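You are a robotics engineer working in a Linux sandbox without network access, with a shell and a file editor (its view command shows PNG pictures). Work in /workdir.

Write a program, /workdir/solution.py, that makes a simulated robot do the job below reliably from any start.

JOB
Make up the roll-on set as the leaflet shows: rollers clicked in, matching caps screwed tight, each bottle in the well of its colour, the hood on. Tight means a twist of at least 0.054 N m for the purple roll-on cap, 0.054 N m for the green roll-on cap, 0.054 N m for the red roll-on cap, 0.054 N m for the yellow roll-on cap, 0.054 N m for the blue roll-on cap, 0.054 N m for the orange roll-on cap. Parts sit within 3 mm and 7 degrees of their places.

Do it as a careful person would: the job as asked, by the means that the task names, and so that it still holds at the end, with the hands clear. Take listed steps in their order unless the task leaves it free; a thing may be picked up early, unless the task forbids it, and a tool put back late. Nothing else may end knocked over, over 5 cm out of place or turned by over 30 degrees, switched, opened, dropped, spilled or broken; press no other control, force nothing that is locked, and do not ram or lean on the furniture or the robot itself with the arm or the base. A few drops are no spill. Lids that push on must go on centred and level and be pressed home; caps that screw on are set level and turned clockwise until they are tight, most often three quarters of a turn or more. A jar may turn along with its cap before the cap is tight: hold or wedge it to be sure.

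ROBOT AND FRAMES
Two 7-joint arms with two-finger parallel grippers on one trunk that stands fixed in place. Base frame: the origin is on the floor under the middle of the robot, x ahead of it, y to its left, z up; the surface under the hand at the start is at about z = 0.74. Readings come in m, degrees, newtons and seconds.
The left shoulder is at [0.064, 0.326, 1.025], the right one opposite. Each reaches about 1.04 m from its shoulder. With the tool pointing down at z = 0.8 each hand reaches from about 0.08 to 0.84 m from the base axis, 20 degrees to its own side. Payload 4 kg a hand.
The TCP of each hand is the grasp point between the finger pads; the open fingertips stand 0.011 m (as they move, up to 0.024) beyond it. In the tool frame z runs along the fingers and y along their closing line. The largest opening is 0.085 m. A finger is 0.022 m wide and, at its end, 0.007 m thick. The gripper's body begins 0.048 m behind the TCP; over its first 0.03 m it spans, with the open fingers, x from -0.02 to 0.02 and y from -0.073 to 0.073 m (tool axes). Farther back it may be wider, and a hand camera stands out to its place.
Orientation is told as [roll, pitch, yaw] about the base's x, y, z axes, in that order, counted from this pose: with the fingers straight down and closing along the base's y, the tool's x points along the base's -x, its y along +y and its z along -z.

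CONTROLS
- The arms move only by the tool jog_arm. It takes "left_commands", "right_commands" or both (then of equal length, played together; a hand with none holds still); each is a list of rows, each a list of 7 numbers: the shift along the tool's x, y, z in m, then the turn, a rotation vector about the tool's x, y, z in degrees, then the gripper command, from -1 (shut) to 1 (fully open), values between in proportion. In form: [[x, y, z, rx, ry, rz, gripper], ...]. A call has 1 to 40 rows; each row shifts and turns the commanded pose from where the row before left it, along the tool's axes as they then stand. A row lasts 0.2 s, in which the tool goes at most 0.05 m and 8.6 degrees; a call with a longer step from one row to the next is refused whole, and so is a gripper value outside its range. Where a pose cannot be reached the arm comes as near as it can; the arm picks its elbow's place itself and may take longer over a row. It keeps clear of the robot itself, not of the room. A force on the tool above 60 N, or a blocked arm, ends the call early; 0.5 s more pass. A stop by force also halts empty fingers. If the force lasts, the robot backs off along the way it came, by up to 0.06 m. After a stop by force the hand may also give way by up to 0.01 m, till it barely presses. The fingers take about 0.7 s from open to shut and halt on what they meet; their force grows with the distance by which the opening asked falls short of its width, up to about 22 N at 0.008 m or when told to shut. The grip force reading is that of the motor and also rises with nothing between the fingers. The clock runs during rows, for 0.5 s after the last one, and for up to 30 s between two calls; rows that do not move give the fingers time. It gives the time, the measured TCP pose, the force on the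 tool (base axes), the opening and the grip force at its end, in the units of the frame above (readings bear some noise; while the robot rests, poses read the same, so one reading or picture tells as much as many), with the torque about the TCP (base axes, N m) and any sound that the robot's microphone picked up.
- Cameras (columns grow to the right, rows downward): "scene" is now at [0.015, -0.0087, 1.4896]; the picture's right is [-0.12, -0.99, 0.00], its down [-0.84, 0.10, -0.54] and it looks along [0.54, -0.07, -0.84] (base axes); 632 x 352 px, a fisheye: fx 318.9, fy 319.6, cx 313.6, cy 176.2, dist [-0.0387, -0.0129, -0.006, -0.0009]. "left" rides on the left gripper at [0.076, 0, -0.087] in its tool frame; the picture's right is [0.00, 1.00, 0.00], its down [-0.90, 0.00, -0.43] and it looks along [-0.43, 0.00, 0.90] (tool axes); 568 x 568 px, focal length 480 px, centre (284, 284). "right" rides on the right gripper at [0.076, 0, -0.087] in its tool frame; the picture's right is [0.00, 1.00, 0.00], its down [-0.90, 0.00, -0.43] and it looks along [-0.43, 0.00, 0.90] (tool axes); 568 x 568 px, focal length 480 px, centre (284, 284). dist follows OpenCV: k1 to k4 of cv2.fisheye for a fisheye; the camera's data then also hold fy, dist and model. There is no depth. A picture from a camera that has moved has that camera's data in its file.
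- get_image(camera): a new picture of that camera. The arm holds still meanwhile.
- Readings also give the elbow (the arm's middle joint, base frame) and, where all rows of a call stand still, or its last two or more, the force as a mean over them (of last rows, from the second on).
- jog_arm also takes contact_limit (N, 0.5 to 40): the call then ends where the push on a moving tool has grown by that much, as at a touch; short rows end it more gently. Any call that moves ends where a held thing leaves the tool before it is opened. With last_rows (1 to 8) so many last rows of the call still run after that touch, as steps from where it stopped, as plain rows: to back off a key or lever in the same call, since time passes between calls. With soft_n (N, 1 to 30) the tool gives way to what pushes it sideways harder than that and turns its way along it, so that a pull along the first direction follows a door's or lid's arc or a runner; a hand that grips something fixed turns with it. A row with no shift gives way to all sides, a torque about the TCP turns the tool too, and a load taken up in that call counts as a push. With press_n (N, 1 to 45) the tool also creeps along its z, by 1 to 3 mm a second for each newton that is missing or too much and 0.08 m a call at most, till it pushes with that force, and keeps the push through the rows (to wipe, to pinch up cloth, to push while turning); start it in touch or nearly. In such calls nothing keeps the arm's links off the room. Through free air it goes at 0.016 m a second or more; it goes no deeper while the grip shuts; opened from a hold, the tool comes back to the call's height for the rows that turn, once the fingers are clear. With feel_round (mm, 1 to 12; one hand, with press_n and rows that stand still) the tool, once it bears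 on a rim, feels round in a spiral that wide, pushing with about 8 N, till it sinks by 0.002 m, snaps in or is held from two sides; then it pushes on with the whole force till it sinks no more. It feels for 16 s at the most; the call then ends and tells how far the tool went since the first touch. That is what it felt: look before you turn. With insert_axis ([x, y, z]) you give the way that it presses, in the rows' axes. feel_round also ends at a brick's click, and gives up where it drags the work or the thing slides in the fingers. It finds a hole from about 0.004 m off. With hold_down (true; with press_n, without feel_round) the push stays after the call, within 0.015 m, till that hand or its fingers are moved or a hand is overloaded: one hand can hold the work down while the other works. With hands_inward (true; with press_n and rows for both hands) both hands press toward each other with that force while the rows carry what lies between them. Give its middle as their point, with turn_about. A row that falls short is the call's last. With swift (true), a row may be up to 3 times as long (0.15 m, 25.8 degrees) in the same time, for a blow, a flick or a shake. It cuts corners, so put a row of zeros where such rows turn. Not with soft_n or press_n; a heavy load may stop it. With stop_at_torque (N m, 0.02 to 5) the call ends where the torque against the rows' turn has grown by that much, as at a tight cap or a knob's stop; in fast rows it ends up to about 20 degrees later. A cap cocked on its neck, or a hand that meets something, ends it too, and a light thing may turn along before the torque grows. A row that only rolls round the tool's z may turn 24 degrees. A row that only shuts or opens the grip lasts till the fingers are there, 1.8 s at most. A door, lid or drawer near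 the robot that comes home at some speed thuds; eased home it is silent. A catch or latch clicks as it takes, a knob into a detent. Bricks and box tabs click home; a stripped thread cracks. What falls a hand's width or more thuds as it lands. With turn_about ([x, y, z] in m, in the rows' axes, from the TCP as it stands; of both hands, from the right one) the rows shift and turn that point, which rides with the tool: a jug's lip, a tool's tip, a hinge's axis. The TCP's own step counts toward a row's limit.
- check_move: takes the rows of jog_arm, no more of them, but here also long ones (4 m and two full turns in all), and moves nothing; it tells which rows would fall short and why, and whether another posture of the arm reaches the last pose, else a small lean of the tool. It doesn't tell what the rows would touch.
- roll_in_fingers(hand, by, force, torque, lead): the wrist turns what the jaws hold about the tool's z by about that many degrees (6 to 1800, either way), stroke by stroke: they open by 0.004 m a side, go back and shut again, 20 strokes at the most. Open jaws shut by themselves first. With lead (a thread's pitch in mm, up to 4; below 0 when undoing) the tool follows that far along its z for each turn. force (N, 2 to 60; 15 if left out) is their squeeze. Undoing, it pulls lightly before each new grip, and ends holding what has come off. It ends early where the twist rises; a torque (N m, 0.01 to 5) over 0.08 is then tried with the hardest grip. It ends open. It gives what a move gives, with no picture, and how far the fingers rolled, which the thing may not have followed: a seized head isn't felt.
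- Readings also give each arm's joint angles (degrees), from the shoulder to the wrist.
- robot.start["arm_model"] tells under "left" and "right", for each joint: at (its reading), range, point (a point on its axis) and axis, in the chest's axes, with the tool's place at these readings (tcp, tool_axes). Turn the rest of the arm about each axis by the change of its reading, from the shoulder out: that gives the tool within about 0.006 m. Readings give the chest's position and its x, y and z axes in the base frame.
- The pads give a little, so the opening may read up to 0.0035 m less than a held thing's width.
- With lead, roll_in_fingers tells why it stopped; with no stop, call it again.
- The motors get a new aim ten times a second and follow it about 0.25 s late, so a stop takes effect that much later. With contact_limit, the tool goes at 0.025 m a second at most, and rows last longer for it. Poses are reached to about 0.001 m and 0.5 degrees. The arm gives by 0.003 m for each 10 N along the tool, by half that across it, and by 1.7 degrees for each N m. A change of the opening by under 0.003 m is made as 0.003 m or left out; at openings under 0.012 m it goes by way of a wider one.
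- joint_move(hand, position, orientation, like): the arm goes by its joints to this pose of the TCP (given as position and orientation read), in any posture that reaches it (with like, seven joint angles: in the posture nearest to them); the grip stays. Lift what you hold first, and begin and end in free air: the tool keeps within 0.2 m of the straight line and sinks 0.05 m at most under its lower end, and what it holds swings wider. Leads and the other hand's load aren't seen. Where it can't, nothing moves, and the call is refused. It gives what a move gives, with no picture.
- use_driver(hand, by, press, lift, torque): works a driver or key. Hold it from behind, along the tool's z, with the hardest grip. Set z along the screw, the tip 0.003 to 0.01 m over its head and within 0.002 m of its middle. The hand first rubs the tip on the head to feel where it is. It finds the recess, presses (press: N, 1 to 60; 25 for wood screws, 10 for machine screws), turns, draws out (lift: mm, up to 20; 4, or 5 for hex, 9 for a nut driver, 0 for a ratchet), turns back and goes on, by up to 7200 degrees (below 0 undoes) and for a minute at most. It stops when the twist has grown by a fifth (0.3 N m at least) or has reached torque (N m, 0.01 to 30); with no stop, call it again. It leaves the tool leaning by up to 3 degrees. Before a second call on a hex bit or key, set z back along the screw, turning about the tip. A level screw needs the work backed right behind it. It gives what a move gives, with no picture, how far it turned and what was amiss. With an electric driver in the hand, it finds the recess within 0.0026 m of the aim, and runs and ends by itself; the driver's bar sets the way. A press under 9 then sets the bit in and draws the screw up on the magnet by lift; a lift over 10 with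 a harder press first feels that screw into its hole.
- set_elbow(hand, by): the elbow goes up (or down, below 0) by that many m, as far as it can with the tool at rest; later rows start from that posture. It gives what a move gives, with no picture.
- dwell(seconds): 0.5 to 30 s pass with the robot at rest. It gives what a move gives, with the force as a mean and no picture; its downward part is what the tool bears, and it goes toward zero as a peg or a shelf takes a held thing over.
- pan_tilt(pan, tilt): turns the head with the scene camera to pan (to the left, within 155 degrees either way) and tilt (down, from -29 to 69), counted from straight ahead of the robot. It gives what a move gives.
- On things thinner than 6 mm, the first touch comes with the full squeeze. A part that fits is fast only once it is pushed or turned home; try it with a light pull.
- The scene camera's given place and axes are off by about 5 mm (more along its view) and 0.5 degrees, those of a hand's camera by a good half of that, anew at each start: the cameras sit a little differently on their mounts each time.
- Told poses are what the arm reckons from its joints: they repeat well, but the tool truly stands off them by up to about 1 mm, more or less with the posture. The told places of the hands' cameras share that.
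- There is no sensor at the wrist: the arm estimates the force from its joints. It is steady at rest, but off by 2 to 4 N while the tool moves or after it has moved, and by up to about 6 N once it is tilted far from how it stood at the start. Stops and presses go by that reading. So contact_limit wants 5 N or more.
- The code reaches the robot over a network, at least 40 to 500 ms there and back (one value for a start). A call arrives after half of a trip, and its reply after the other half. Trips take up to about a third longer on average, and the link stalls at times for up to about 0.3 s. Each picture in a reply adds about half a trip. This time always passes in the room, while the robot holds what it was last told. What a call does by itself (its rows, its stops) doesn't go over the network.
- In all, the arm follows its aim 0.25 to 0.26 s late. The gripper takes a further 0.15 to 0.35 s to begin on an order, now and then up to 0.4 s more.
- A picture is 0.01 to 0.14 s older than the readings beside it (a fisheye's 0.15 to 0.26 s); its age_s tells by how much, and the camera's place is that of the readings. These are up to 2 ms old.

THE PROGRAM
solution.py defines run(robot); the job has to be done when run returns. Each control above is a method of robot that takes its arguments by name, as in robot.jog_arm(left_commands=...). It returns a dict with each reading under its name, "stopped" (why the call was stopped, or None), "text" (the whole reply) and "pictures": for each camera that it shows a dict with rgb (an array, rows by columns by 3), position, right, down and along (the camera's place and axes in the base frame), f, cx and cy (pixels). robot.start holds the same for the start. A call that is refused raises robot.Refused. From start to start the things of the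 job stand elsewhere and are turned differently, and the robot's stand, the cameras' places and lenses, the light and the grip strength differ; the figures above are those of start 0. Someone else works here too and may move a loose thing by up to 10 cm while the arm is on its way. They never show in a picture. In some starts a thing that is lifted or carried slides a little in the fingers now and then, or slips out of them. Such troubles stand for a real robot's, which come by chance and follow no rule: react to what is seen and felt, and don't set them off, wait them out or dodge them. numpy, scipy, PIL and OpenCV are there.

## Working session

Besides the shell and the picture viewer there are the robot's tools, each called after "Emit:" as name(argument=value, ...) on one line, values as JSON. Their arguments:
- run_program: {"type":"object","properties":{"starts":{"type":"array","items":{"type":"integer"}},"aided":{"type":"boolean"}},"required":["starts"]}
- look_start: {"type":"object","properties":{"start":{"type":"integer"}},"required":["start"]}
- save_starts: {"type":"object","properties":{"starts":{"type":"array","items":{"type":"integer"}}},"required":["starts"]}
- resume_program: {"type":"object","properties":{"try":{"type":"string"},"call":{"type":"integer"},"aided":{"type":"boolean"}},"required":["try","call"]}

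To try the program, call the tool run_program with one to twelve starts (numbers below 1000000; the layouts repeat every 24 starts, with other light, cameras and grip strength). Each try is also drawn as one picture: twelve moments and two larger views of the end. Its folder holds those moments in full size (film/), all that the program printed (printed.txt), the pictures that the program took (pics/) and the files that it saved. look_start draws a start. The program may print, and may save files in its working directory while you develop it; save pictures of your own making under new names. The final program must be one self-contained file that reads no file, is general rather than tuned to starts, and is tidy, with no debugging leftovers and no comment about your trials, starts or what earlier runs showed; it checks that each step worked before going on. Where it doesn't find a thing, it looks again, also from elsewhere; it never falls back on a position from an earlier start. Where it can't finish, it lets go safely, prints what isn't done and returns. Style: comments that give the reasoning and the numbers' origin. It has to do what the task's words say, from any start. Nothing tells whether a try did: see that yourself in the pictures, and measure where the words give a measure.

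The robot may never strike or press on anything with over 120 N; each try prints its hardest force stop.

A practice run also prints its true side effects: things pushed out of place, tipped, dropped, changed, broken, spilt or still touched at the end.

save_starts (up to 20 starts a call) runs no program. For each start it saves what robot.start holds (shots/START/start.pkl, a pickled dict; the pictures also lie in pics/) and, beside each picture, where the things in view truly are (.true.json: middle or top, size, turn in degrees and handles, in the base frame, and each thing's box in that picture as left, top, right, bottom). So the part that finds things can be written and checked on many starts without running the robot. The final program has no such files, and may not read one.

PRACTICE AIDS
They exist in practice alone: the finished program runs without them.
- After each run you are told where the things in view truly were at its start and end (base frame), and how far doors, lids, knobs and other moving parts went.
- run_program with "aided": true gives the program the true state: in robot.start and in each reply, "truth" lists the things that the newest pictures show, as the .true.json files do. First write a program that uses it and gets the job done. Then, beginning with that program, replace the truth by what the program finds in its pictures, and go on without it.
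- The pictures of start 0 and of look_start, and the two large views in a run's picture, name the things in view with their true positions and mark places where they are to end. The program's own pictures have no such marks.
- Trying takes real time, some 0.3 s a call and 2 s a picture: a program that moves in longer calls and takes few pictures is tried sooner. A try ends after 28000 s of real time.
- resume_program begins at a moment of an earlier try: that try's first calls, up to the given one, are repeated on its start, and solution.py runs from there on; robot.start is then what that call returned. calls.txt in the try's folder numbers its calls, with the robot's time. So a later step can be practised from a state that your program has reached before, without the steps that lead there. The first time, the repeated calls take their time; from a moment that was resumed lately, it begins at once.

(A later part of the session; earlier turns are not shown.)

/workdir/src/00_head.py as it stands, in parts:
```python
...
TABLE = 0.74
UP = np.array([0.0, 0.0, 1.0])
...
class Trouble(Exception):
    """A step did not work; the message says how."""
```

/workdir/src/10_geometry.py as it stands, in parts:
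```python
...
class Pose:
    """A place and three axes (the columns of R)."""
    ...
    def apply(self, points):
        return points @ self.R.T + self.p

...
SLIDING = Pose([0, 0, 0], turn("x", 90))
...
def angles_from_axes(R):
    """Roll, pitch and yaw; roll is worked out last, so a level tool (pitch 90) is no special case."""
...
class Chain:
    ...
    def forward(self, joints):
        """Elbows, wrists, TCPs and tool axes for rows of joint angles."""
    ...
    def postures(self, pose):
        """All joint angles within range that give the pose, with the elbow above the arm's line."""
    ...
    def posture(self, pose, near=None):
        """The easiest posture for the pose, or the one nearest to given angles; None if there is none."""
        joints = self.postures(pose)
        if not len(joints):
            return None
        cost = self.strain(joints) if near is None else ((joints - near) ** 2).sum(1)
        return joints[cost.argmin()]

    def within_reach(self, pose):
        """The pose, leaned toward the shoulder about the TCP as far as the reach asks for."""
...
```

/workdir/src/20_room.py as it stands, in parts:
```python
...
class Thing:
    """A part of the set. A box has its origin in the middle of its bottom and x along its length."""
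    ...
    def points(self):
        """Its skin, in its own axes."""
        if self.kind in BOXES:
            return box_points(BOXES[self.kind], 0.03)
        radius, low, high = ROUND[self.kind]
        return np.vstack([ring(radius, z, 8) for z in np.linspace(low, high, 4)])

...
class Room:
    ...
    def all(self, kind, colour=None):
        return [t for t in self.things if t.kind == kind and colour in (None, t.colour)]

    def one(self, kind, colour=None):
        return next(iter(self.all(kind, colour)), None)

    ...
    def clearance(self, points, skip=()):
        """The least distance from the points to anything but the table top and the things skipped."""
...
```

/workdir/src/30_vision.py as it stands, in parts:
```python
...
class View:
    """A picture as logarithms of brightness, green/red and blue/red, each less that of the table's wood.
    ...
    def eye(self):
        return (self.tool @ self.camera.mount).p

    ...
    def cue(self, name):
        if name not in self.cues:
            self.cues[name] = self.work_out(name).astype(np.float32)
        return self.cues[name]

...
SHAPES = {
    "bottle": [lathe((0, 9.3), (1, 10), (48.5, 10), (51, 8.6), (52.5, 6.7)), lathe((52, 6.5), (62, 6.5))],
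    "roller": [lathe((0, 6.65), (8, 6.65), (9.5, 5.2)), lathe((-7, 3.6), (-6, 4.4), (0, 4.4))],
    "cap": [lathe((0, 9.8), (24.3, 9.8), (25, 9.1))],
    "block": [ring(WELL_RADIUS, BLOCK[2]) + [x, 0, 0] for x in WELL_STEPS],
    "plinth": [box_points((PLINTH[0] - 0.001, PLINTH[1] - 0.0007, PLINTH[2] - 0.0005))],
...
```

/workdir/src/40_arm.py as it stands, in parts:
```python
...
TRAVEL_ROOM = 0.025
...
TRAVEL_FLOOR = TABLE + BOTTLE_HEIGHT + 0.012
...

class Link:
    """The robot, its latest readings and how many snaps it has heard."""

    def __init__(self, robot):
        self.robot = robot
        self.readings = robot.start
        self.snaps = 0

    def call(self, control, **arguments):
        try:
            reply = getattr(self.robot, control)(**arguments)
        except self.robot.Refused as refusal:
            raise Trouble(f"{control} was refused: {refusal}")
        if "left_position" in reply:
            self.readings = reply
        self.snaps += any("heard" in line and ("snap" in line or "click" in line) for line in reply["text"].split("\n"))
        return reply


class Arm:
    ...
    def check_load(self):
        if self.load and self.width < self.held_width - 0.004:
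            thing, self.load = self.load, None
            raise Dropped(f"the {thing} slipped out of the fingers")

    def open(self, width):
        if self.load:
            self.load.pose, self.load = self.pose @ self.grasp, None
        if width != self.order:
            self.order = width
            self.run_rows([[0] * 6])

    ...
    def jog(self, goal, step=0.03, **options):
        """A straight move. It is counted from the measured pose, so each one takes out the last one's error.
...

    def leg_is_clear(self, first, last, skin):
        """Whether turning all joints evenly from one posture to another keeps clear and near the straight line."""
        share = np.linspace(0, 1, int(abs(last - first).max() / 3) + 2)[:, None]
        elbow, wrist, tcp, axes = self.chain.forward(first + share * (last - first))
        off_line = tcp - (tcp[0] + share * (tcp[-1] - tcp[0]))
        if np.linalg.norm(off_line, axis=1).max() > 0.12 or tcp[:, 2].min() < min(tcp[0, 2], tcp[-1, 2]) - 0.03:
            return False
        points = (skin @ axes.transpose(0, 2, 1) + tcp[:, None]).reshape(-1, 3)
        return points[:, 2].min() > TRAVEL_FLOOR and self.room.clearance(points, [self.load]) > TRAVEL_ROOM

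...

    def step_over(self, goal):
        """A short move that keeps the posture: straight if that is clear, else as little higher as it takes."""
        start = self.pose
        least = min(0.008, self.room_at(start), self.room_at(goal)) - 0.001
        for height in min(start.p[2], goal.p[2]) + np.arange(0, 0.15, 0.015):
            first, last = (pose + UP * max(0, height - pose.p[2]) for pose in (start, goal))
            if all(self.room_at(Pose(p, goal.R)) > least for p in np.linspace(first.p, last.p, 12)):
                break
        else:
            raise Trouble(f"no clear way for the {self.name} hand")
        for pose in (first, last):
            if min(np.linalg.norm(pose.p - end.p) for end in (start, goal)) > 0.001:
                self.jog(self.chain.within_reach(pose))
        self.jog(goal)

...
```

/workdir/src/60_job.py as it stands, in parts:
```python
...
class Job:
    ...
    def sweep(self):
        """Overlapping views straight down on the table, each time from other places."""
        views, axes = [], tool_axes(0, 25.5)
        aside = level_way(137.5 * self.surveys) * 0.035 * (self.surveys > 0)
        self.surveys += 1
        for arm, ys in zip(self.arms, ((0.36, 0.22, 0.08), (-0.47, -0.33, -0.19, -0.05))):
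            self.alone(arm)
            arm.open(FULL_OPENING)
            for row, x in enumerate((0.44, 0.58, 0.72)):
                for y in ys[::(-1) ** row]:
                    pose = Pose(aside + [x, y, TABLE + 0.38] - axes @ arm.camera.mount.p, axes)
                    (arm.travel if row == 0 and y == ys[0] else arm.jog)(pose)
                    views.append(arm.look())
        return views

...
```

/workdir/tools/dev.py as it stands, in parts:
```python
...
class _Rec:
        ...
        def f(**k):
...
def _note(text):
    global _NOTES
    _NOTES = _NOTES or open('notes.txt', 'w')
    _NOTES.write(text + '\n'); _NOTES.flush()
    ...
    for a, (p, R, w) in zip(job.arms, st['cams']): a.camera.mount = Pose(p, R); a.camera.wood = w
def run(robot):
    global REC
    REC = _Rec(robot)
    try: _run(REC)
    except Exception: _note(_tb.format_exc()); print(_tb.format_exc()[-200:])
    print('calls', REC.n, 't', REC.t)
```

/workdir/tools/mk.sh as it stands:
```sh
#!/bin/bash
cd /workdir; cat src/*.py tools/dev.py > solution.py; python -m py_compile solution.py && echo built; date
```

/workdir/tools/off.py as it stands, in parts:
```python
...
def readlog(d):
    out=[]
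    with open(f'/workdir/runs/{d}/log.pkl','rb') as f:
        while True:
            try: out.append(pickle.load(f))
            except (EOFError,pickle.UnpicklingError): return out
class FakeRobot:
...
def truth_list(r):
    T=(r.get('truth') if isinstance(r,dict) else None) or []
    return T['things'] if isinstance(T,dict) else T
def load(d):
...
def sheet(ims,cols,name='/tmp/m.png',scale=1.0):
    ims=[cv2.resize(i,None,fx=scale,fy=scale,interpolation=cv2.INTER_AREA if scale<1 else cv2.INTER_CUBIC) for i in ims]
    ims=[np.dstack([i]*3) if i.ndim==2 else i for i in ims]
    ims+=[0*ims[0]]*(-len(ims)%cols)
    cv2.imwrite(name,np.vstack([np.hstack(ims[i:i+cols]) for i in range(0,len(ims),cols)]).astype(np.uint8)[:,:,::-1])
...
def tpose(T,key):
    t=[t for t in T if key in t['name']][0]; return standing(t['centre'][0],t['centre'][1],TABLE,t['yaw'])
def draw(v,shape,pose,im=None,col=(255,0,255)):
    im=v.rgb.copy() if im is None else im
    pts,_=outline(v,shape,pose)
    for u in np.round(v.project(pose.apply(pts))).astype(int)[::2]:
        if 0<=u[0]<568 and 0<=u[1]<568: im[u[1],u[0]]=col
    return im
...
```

```bash
cd /workdir; python - <<'E'
p='src/40_arm.py'; s=open(p).read()
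old=s[s.index("    def leg_is_clear("):s.index("    def step_over(")]
new='''    def travel_margin(self, points):
        """By how much the points of a travelling hand have more room than it needs."""
        return min(points[:, 2].min() - TRAVEL_FLOOR, self.room.clearance(points, [self.load]) - TRAVEL_ROOM)

    def clear_above(self, pose):
        """The lowest pose straight above from which the hand can travel, so that a part which slips has not far to fall."""
        best, most, skin = pose, -math.inf, self.skin()
        for rise in np.arange(0, 0.25, 0.015):
            raised = self.chain.within_reach(pose + UP * rise) if rise else pose
            margin = self.travel_margin(raised.apply(skin))
            if margin > most + 0.002 and (not rise or self.chain.posture(raised) is not None):
                best, most = raised, margin
            if most > 0.012:
                break
        return best

    def margin_along(self, postures):
        """The travel margin of the worst of these postures. They are also to stay in front of the trunk
        and off the far side of the table, and to keep an open bottle or a box about upright."""
        elbow, wrist, tcp, axes = self.chain.forward(postures)
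        limbs = np.vstack([elbow, (elbow + wrist) / 2, wrist, tcp])
        if (np.hypot(limbs[:, 0], limbs[:, 1] * 0.8).min() < 0.17 or tcp[:, 0].min() < 0.15 or tcp[:, 2].max() > 1.6
                or abs(tcp[:, 1] - self.side * 0.15).max() > 0.6):
            return -math.inf
        if self.load and self.load.kind in ("bottle", "block", "hood") and not self.load.lies:
            if (axes @ self.grasp.R[:, 2])[:, 2].min() < 0.8:
                return -math.inf
        return self.travel_margin((self.skin() @ axes.transpose(0, 2, 1) + tcp[:, None]).reshape(-1, 3))

    def routes(self, last, chance):
        """Clear paths from the present posture to another, as rows of joint angles: the direct one, ones on which
        the shoulder lifts the arm more and more, and ones that go round by chance."""
        first = self.joints
        share = np.linspace(0, 1, int(abs(last - first).max() / 3) + 12)[:, None]
        direct = first + share * (last - first)
        lifting = -np.sign(direct[:, 1:2]) * np.eye(7)[1] * np.minimum(1, abs(direct[:, 1:2]) / 25)
        bulge = np.minimum(1, 5 * np.minimum(share, 1 - share))
        least = min(0.0, self.margin_along(first) - 0.002, self.margin_along(last) - 0.002)
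        detours = [lifting * angle for angle in (0, 4, 8, 13, 19, 25)]
        detours += [lifting * chance.uniform(0, 25) + chance.normal(0, spread, 7) for spread in np.linspace(5, 40, 300)]
        for detour in detours:
            path = direct + bulge * detour
            if (abs(path[1:-1]) < self.chain.limit - 1).all() and path[:, 3].min() > 3 and self.margin_along(path) >= least:
                yield path

    def legs(self, path):
        """Cuts a path where turning the joints evenly would leave it, or would take the tool further
        from a straight line than joint_move allows."""
        start, ends, tcp = 0, [], self.chain.forward(path)[2]
        while start < len(path) - 1:
            for end in range(len(path) - 1, start, -1):
                share, part = np.linspace(0, 1, end - start + 1)[:, None], slice(start, end + 1)
                strays = abs(path[start] + share * (path[end] - path[start]) - path[part]).max()
                off_line = np.linalg.norm(tcp[start] + share * (tcp[end] - tcp[start]) - tcp[part], axis=1).max()
                if strays < 1.5 and off_line < 0.1 and tcp[part, 2].min() > min(tcp[start, 2], tcp[end, 2]) - 0.025:
                    break
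            ends.append(path[end])
            start = end
        return ends

    def follow(self, path, end):
        """Goes along a path by the joints; false if the robot refuses a leg, which then has moved nothing."""
        for joints in self.legs(path):
            _, _, tcp, axes = self.chain.forward(joints)
            pose = end if np.array_equal(joints, path[-1]) else Pose(tcp[0], axes[0])
            try:
                self.link.call("joint_move", hand=self.name, position=[float(v) for v in pose.p],
                               orientation=angles_from_axes(pose.R), like=[float(v) for v in joints])
            except Refusal:
                return False
            self.check_load()
        return True

    def travel(self, goal):
        """Up, across and down."""
        start, end = self.clear_above(self.pose), self.clear_above(goal)
        if np.linalg.norm(start.p - self.pose.p) > 0.002:
            self.jog(start)
        last = self.chain.posture(end, self.chain.posture(goal))
        if last is None:
            raise Trouble(f"the {self.name} hand does not reach")
        for refused in range(8):
            paths = self.routes(last, np.random.default_rng(refused))
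            path = next(itertools.islice(paths, refused * 2, None), None)
            if path is not None and self.follow(path, end):
                break
        else:
            raise Trouble(f"no clear way for the {self.name} hand")
        self.jog(goal)
        if np.linalg.norm(self.pose.p - goal.p) > 0.008:
            raise Trouble(f"the {self.name} hand did not arrive")

'''
s=s.replace(old,new)
s=s.replace('''class Link:''','''class Refusal(Trouble):
    """The robot would not do a call."""


class Link:''').replace('''raise Trouble(f"{control} was refused''','''raise Refusal(f"{control} was refused''')
open(p,'w').write(s)
p='src/60_job.py'; s=open(p).read()
s=s.replace('''                    pose = Pose(aside + [x, y, TABLE + 0.38] - axes @ arm.camera.mount.p, axes)
                    (arm.travel if row == 0 and y == ys[0] else arm.jog)(pose)
''','''                    arm.travel(Pose(aside + [x, y, TABLE + 0.38] - axes @ arm.camera.mount.p, axes))
''')
open(p,'w').write(s)
p='tools/dev.py'; s=open(p).read()
s=s.replace("def run(robot):\n    global REC",'''_SAID = []
_print = print
def print(*a): _SAID.append(' '.join(map(str, a))); _note('  > ' + _SAID[-1])
def run(robot):
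    global REC''').replace("print(_tb.format_exc()[-200:])","_print(_tb.format_exc()[-200:])").replace("    print('calls', REC.n, 't', REC.t)","    _print('calls', REC.n, '|', ' | '.join([x[:40] for x in _SAID if 'not done' not in x][:6] + [x for x in _SAID if 'not done' in x][:1]))")
open(p,'w').write(s)
E
cat >> tools/off.py <<'E'
def restore(d,n):
    """job as it was at call n (state saved at or before it); readings at call n"""
    L=readlog(d); job=Job(FakeRobot(L[0][2]))
    ks=sorted(int(f.split('state')[1][:-4]) for f in glob.glob(f'/workdir/runs/{d}/state*.pkl')); k=max([k for k in ks if k<=n] or ks[:1])
    st=pickle.load(open(f'/workdir/runs/{d}/state{k}.pkl','rb')); room=job.room
    for dd in st['things']:
        t=Thing(dd['kind'],None); t.__dict__.update(dd); t.pose=Pose(*dd['pose']); room.things.append(t)
    room.foreign=np.load(f'/workdir/runs/{d}/'+st['foreign']).astype(np.float32); room.table=st['table']; job.wells=st['wells']; job.calibrated=True
    for a,(p,R,w) in zip(job.arms,st['cams']): a.camera.mount=Pose(p,R); a.camera.wood=w
    job.L=L; at(job,n); return job
def at(job,n):
    for name,k,r in job.L[:n+1][::-1]:
        if not isinstance(r,str) and 'left_position' in r: job.link.readings=r; return
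def view(job,n,load=None,at_load=False):
    while job.L[n][0]!='get_image': n-=1
    at(job,n); name,k,r=job.L[n]; a=job.arms[k['camera']=='right']; rgb=r['pictures'][a.name]['rgb']
    v=View(rgb,a.camera,SLIDING if at_load else a.pose,a.width,load); v.rgb=rgb; v.n=n; v.truth=truth_list(r); v.arm=a; v.width=a.width; return v
def views_before(job,n,count):
    out=[]
    while len(out)<count: out.append(view(job,n)); n=out[-1].n-1
    return out[::-1]
def grey(x,lo=0,hi=1): return np.clip((np.nan_to_num(x,nan=lo)-lo)/(hi-lo)*255,0,255).astype(np.uint8)
E
cat > /tmp/a.py <<'E'
exec(open('/workdir/tools/off.py').read())
ims=[]
for d,n in (('020_start5',92),('020_start10',90),('020_start2',165)):
    if d=='020_start2': n=[int(l.split('[')[1].split(']')[0]) for l in open(f'/workdir/runs/{d}/notes.txt') if 'align' in l][0]
    job=restore(d,n); V=views_before(job,n,2); pl=job.room.one('plinth'); t=tpose(V[0].truth,'plinth'); print(pl.pose.p,t.p)
    v=V[0]; tone=v.tone-v.camera.wood
    ims+=[draw(v,SHAPES['plinth'],t),grey(v.cue('dark'),-0.3,1.5),grey(-tone[...,0],-0.3,1.5),grey(-tone[...,1],-0.1,0.4)]
sheet(ims,4,scale=0.6)
E
python /tmp/a.py
```

```text
[0.6295 0.0098 0.74  ] [0.629 0.002 0.74 ]
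[ 0.624  -0.0987  0.74  ] [ 0.625 -0.09   0.74 ]
[ 0.6752 -0.0406  0.74  ] [ 0.675 -0.04   0.74 ]
```

View /tmp/m.png

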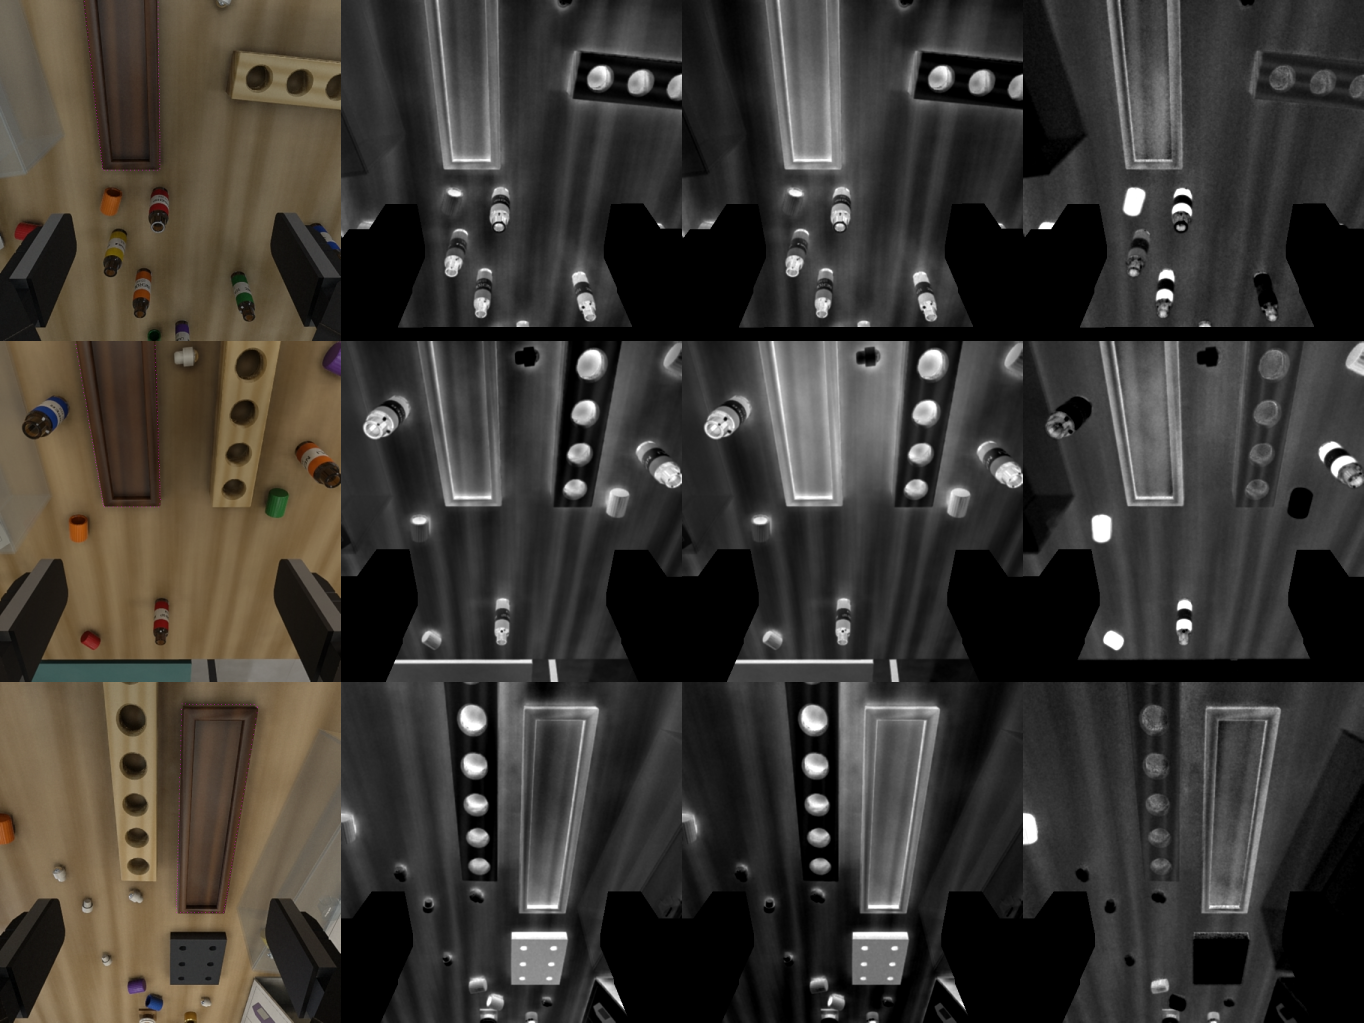

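```bash
cd /workdir; wc -l src/*.py tools/*; cat src/00_head.py src/10_geometry.py src/20_room.py
```

```text
    42 src/00_head.py
   200 src/10_geometry.py
   102 src/20_room.py
   517 src/30_vision.py
   292 src/40_arm.py
   127 src/50_plan.py
   436 src/60_job.py
    81 tools/base.py
    49 tools/cal1.py
    52 tools/collect.py
    95 tools/dev.py
    24 tools/ik.py
    17 tools/kin.py
    27 tools/meas.py
     2 tools/mk.sh
    11 tools/mont.py
     3 tools/n.sh
    72 tools/off.py
    19 tools/p1.py
    13 tools/p10.py
    18 tools/p11.py
    39 tools/p2.py
    28 tools/p3.py
    16 tools/p4.py
    22 tools/p5.py
     7 tools/p6.py
    10 tools/p7.py
    15 tools/p8.py
     6 tools/p9.py
    72 tools/vis0.py
  2414 total
"""Makes up the roll-on set in the leaflet's order: block, bottles, rollers, caps, hood.

Lengths are in m and angles in degrees. The sizes of the kit's parts were measured in
pictures and between the fingers; their places are always found with the hand cameras.
"""
import collections
import functools
import itertools
import math

import cv2
import numpy as np
from scipy import ndimage
from scipy.spatial.transform import Rotation

TABLE = 0.74
UP = np.array([0.0, 0.0, 1.0])

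# Length, width and height of the kit's three boxes. The hood's height is without its knob.
PLINTH = (0.236, 0.060, 0.014)
BLOCK = (0.216, 0.038, 0.030)
HOOD = (0.224, 0.046, 0.090)
RECESS_DEPTH = 0.007
KNOB_RADIUS, KNOB_HEIGHT = 0.009, 0.018
WELL_STEPS = (np.arange(6) - 2.5) * 0.035
WELL_RADIUS, WELL_DEPTH = 0.0115, 0.020

# Heights in the made-up set.
BLOCK_SEAT = TABLE + PLINTH[2] - RECESS_DEPTH
BLOCK_TOP = BLOCK_SEAT + BLOCK[2]
BOTTLE_SEAT = BLOCK_TOP - WELL_DEPTH
BOTTLE_HEIGHT = 0.062
NECK_TOP = BOTTLE_SEAT + BOTTLE_HEIGHT
HOOD_SEAT = TABLE + PLINTH[2]

COLOURS = ("purple", "green", "red", "yellow", "blue", "orange")


class Trouble(Exception):
    """A step did not work; the message says how."""


# ---------------------------------------------------------------- geometry

def turn(axis, degrees):
    return Rotation.from_euler(axis, degrees, degrees=True).as_matrix()


def wrap(degrees):
    return (degrees + 180) % 360 - 180


def level_way(heading):
    return np.array([math.cos(math.radians(heading)), math.sin(math.radians(heading)), 0.0])


def heading_of(vector):
    return math.degrees(math.atan2(vector[1], vector[0]))


class Pose:
    """A place and three axes (the columns of R)."""

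    def __init__(self, p, R=np.eye(3)):
        self.p = np.array(p, float)
        self.R = R

    def __matmul__(self, other):
        return Pose(self.p + self.R @ other.p, self.R @ other.R)

    def __add__(self, shift):
        return Pose(self.p + shift, self.R)

    def inverse(self):
        return Pose(-self.R.T @ self.p, self.R.T)

    def apply(self, points):
        return points @ self.R.T + self.p

    @property
    def yaw(self):
        return heading_of(self.R[:, 0])


def standing(x, y, z, yaw=0.0):
    return Pose([x, y, z], turn("z", yaw))


def lying(x, y, z, heading):
    """A round part on its side; its own z, which is up in the set, points along the heading."""
    return Pose([x, y, z], turn("z", heading) @ turn("y", 90))


def tool_axes(heading, tilt=0.0, roll=0.0):
    """Tilt 0 points down with the camera toward the heading; tilt 90 is level with the camera on top."""
    return turn("yxz", [-tilt, roll, heading]) @ np.diag([1.0, -1, -1])


# The robot counts its angles from this pose of the tool.
TOOL_ZERO = np.diag([-1.0, 1, -1])
# A frame for the tool in which its closing line is upright: what slides between the pads moves level in it.
SLIDING = Pose([0, 0, 0], turn("x", 90))


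def axes_from_angles(angles):
    return turn("xyz", angles) @ TOOL_ZERO


def angles_from_axes(R):
    """Roll, pitch and yaw; roll is worked out last, so a level tool (pitch 90) is no special case."""
    M = R @ TOOL_ZERO
    yaw = heading_of(M[:, 0])
    pitch = math.degrees(math.atan2(-M[2, 0], math.hypot(M[0, 0], M[1, 0])))
    rest = (turn("z", yaw) @ turn("y", pitch)).T @ M
    return [math.degrees(math.atan2(rest[2, 1], rest[1, 1])), pitch, yaw]


def ring(radius, height=0.0, count=32):
    a = np.linspace(0, 2 * np.pi, count, endpoint=False)
    return np.c_[radius * np.cos(a), radius * np.sin(a), np.full(count, height)]


def lathe(*profile):
    """Points on a round solid, from (height, radius) pairs in mm."""
    return np.vstack([ring(r / 1000, h / 1000) for h, r in profile])


def lattice(xs, ys, zs, pitch):
    """Points that fill a box, its corners included."""
    ticks = [np.linspace(a, b, int(math.ceil(abs(b - a) / pitch)) + 1) for a, b in (xs, ys, zs)]
    return np.array(list(itertools.product(*ticks)))


def box_points(size, pitch=1.0):
    return lattice((-size[0] / 2, size[0] / 2), (-size[1] / 2, size[1] / 2), (0, size[2]), pitch)


class Chain:
    """An arm as shoulder, elbow and wrist. That is within a centimetre of the real one:
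    enough to choose postures and to check paths."""

    def __init__(self, start, name):
        model = start["arm_model"][name]
        point, axis, tcp = np.array(model["point"]), np.array(model["axis"]), np.array(model["tcp"])
        self.shoulder = np.array(start["chest position"]) + [point[0, 0], point[0, 1], point[1, 2]]
        links = np.array([UP, point[3] - point[1], point[5] - point[3], tcp - point[5]])
        self.upper, self.fore, self.hand = np.linalg.norm(links[1:], axis=1)
        self.sign = np.ones(7)
        self.sign[::2] = np.sign((links * axis[::2]).sum(1))
        self.limit = np.array(model["range"])[:, 1]
        # 3 mm short of straight leaves the elbow bent by 10 degrees.
        self.reach = self.upper + self.fore - 0.003

    def forward(self, joints):
        """Elbows, wrists, TCPs and tool axes for rows of joint angles."""
        a = np.atleast_2d(joints) * self.sign
        first = turn("ZY", a[:, :2])
        second = first @ turn("ZY", a[:, 2:4])
        third = second @ turn("ZYZ", a[:, 4:])
        elbow = self.shoulder + self.upper * first[:, :, 2]
        wrist = elbow + self.fore * second[:, :, 2]
        return elbow, wrist, wrist + self.hand * third[:, :, 2], third * [-1, -1, 1]

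    def stretch(self, pose):
        return np.linalg.norm(pose.p - self.hand * pose.R[:, 2] - self.shoulder)

    def postures(self, pose):
        """All joint angles within range that give the pose, with the elbow above the arm's line."""
        span = self.stretch(pose)
        if not 0.27 < span < self.reach:
            return np.zeros((0, 7))
        wrist = pose.p - self.hand * pose.R[:, 2]
        line = (wrist - self.shoulder) / span
        rise = UP - line * line[2]
        rise /= np.linalg.norm(rise)
        foot = (self.upper ** 2 - self.fore ** 2 + span ** 2) / (2 * span)
        swivel = np.radians(np.arange(-60, 61, 2.0))[:, None]
        elbow = self.shoulder + foot * line + math.sqrt(self.upper ** 2 - foot ** 2) * (
            np.cos(swivel) * rise + np.sin(swivel) * np.cross(line, rise))
        upper, fore = (elbow - self.shoulder) / self.upper, (wrist - elbow) / self.fore
        hinge = np.cross(upper, fore)
        hinge /= np.linalg.norm(hinge, axis=1)[:, None]
        a1 = np.arctan2(upper[:, 1], upper[:, 0])
        across = np.c_[-np.sin(a1), np.cos(a1), 0 * a1]
        a3 = np.arctan2((np.cross(across, hinge) * upper).sum(1), (across * hinge).sum(1))
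        arm = np.c_[a1, np.arccos(upper[:, 2]), a3, np.arccos((upper * fore).sum(1))]
        M = np.stack([np.cross(hinge, fore), hinge, fore], 1) @ (pose.R * [-1, -1, 1])
        hand = np.c_[np.arctan2(M[:, 1, 2], M[:, 0, 2]), np.arccos(np.clip(M[:, 2, 2], -1, 1)),
                     np.arctan2(M[:, 2, 1], -M[:, 2, 0])]
        flipped = hand * [1, -1, 1] + [np.pi, 0, np.pi]
        joints = wrap(np.degrees(np.r_[np.c_[arm, hand], np.c_[arm, flipped]]) * self.sign)
        return joints[(abs(joints) < self.limit - 4).all(1)]

    def strain(self, joints):
        """How awkward postures are: elbow swung out, forearm twisted, joints near their ends."""
        near_end = np.maximum(0, 18 - (self.limit - abs(joints)))
        return ((joints[..., 2] / 50) ** 2 + (joints[..., 4] / 80) ** 2 + (near_end ** 2).sum(-1) / 50
                + np.maximum(0, 25 - joints[..., 3]) ** 2 / 100)

    def posture(self, pose, near=None):
        """The easiest posture for the pose, or the one nearest to given angles; None if there is none."""
        joints = self.postures(pose)
        if not len(joints):
            return None
        cost = self.strain(joints) if near is None else ((joints - near) ** 2).sum(1)
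        return joints[cost.argmin()]

    def within_reach(self, pose):
        """The pose, leaned toward the shoulder about the TCP as far as the reach asks for."""
        axis = np.cross(pose.R[:, 2], pose.p - self.shoulder)
        axis /= np.linalg.norm(axis)
        for lean in range(60):
            leaned = Pose(pose.p, Rotation.from_rotvec(axis * lean, degrees=True).as_matrix() @ pose.R)
            if self.stretch(leaned) < self.reach - 0.002:
                break
        return leaned


def tip_length(opening):
    """How far the fingertips stand beyond the TCP: they swing on 57 mm links."""
    return 0.0103 + math.sqrt(0.0571 ** 2 - (opening / 2 - 0.0049) ** 2) - 0.043


def finger_boxes(opening):
    """(x, y, z) ranges, in tool axes, of the tip, root and links of both fingers."""
    tip, half = tip_length(opening), opening / 2
    boxes = [((-0.011, 0.011), (half, half + 0.008), (tip - 0.018, tip)),
             ((-0.0125, 0.0125), (half, half + 0.014), (tip - 0.04, tip - 0.018)),
             ((-0.019, 0.019), (half, half + 0.032), (tip - 0.065, tip - 0.04)),
             ((-0.02, 0.02), (0.0, max(0.064, half + 0.032)), (-0.09, -0.05))]
    return boxes + [(x, (-y[1], -y[0]), z) for x, y, z in boxes]


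@functools.lru_cache(64)
def hand_points(opening):
    """The hand from fingertips to wrist joint, with the camera's housing."""
    fingers = [lattice(*box, 0.008 if box[2][1] > -0.005 else 0.016) for box in finger_boxes(opening)]
    body = [ring(0.04 if z > -0.14 else 0.047, z, 12) for z in np.arange(-0.085, -0.35, -0.03)]
    camera = lattice((0.045, 0.095), (-0.047, 0.047), (-0.12, -0.075), 0.025)
    return np.vstack(fingers + body + [camera])


# ---------------------------------------------------------------- what stands on the table

# Round parts: radius, and the ends along their own z. A bottle's origin is its bottom,
# a roller's the shoulder that seats on the neck, a cap's its open end.
ROUND = {"bottle": (0.010, 0.0, BOTTLE_HEIGHT), "roller": (0.00665, -0.007, 0.012), "cap": (0.0098, 0.0, 0.025)}
BOXES = {"plinth": PLINTH, "block": BLOCK, "hood": HOOD}


class Thing:
    """A part of the set. A box has its origin in the middle of its bottom and x along its length."""

    def __init__(self, kind, pose, colour=None):
        self.kind, self.pose, self.colour = kind, pose, colour
        # Oriented: known which way round it lies. Fitted: in its place in the set. Fast: clicked in or screwed tight.
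        self.oriented = self.fitted = self.fast = False

    def __str__(self):
        return f"{self.colour} {self.kind}" if self.colour else self.kind

    @property
    def middle(self):
        low, high = ROUND[self.kind][1:] if self.kind in ROUND else (0, BOXES[self.kind][2])
        return self.pose.p + self.pose.R[:, 2] * (low + high) / 2

    @property
    def lies(self):
        return abs(self.pose.R[2, 2]) < 0.5

    def points(self):
        """Its skin, in its own axes."""
        if self.kind in BOXES:
            return box_points(BOXES[self.kind], 0.03)
        radius, low, high = ROUND[self.kind]
        return np.vstack([ring(radius, z, 8) for z in np.linspace(low, high, 4)])

    def distance(self, points):
        own = self.pose.inverse().apply(points)
        if self.kind in ROUND:
            radius, low, high = ROUND[self.kind]
            out = np.c_[np.hypot(own[:, 0], own[:, 1]) - radius, np.maximum(low - own[:, 2], own[:, 2] - high)]
        else:
            half = np.array(BOXES[self.kind]) / 2
            out = abs(own - half * UP) - half
        gap = np.linalg.norm(np.maximum(out, 0), axis=1) + np.minimum(out.max(1), 0)
        if self.kind == "hood":
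            knob = np.linalg.norm(own - UP * (HOOD[2] + KNOB_HEIGHT / 2), axis=1) - KNOB_HEIGHT * 0.8
            gap = np.minimum(gap, knob)
        return gap


# The part of the table that is searched and mapped: x range, y range.
AREA = ((0.22, 0.96), (-0.66, 0.54))
VOXEL = 0.005


class Room:
    """The set's parts, and the distance to everything else: leaflets, holders, other kits."""

    def __init__(self):
        self.things = []
        self.foreign = None
        self.table = None

    def all(self, kind, colour=None):
        return [t for t in self.things if t.kind == kind and colour in (None, t.colour)]

    def one(self, kind, colour=None):
        return next(iter(self.all(kind, colour)), None)

    def fitted(self, kind, colour=None):
        return next((t for t in self.all(kind, colour) if t.fitted), None)

    def move_set(self, motion):
        for thing in self.things:
            if thing.fitted:
                thing.pose = motion @ thing.pose

    def on_table(self, points):
        cells = (points[:, :2] - [AREA[0][0], AREA[1][0]]) / VOXEL
        return ndimage.map_coordinates(self.table.astype(np.uint8), cells.T, order=0).all()

    def set_heights(self, heights):
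        """Takes a map of the foreign things' heights over the table, one cell a voxel."""
        filled = heights[:, :, None] > (np.arange(80) + 0.5) * VOXEL
        self.foreign = ndimage.distance_transform_edt(~filled).astype(np.float32) * VOXEL - VOXEL / 2

    def clearance(self, points, skip=()):
        """The least distance from the points to anything but the table top and the things skipped."""
        least = 0.2
        if self.foreign is not None:
            cells = (points - [AREA[0][0], AREA[1][0], TABLE + VOXEL / 2]) / VOXEL
            least = min(least, ndimage.map_coordinates(self.foreign, cells.T, order=1, mode="nearest").min())
        low = points[points[:, 2] < TABLE + 0.2]
        if len(low):
            corners = low.min(0), low.max(0)
            for thing in self.things:
                away = np.linalg.norm(thing.middle - np.clip(thing.middle, *corners))
                if thing not in skip and away - (0.04 if thing.kind in ROUND else 0.13) < least:
                    least = min(least, thing.distance(low).min())
        return least
```

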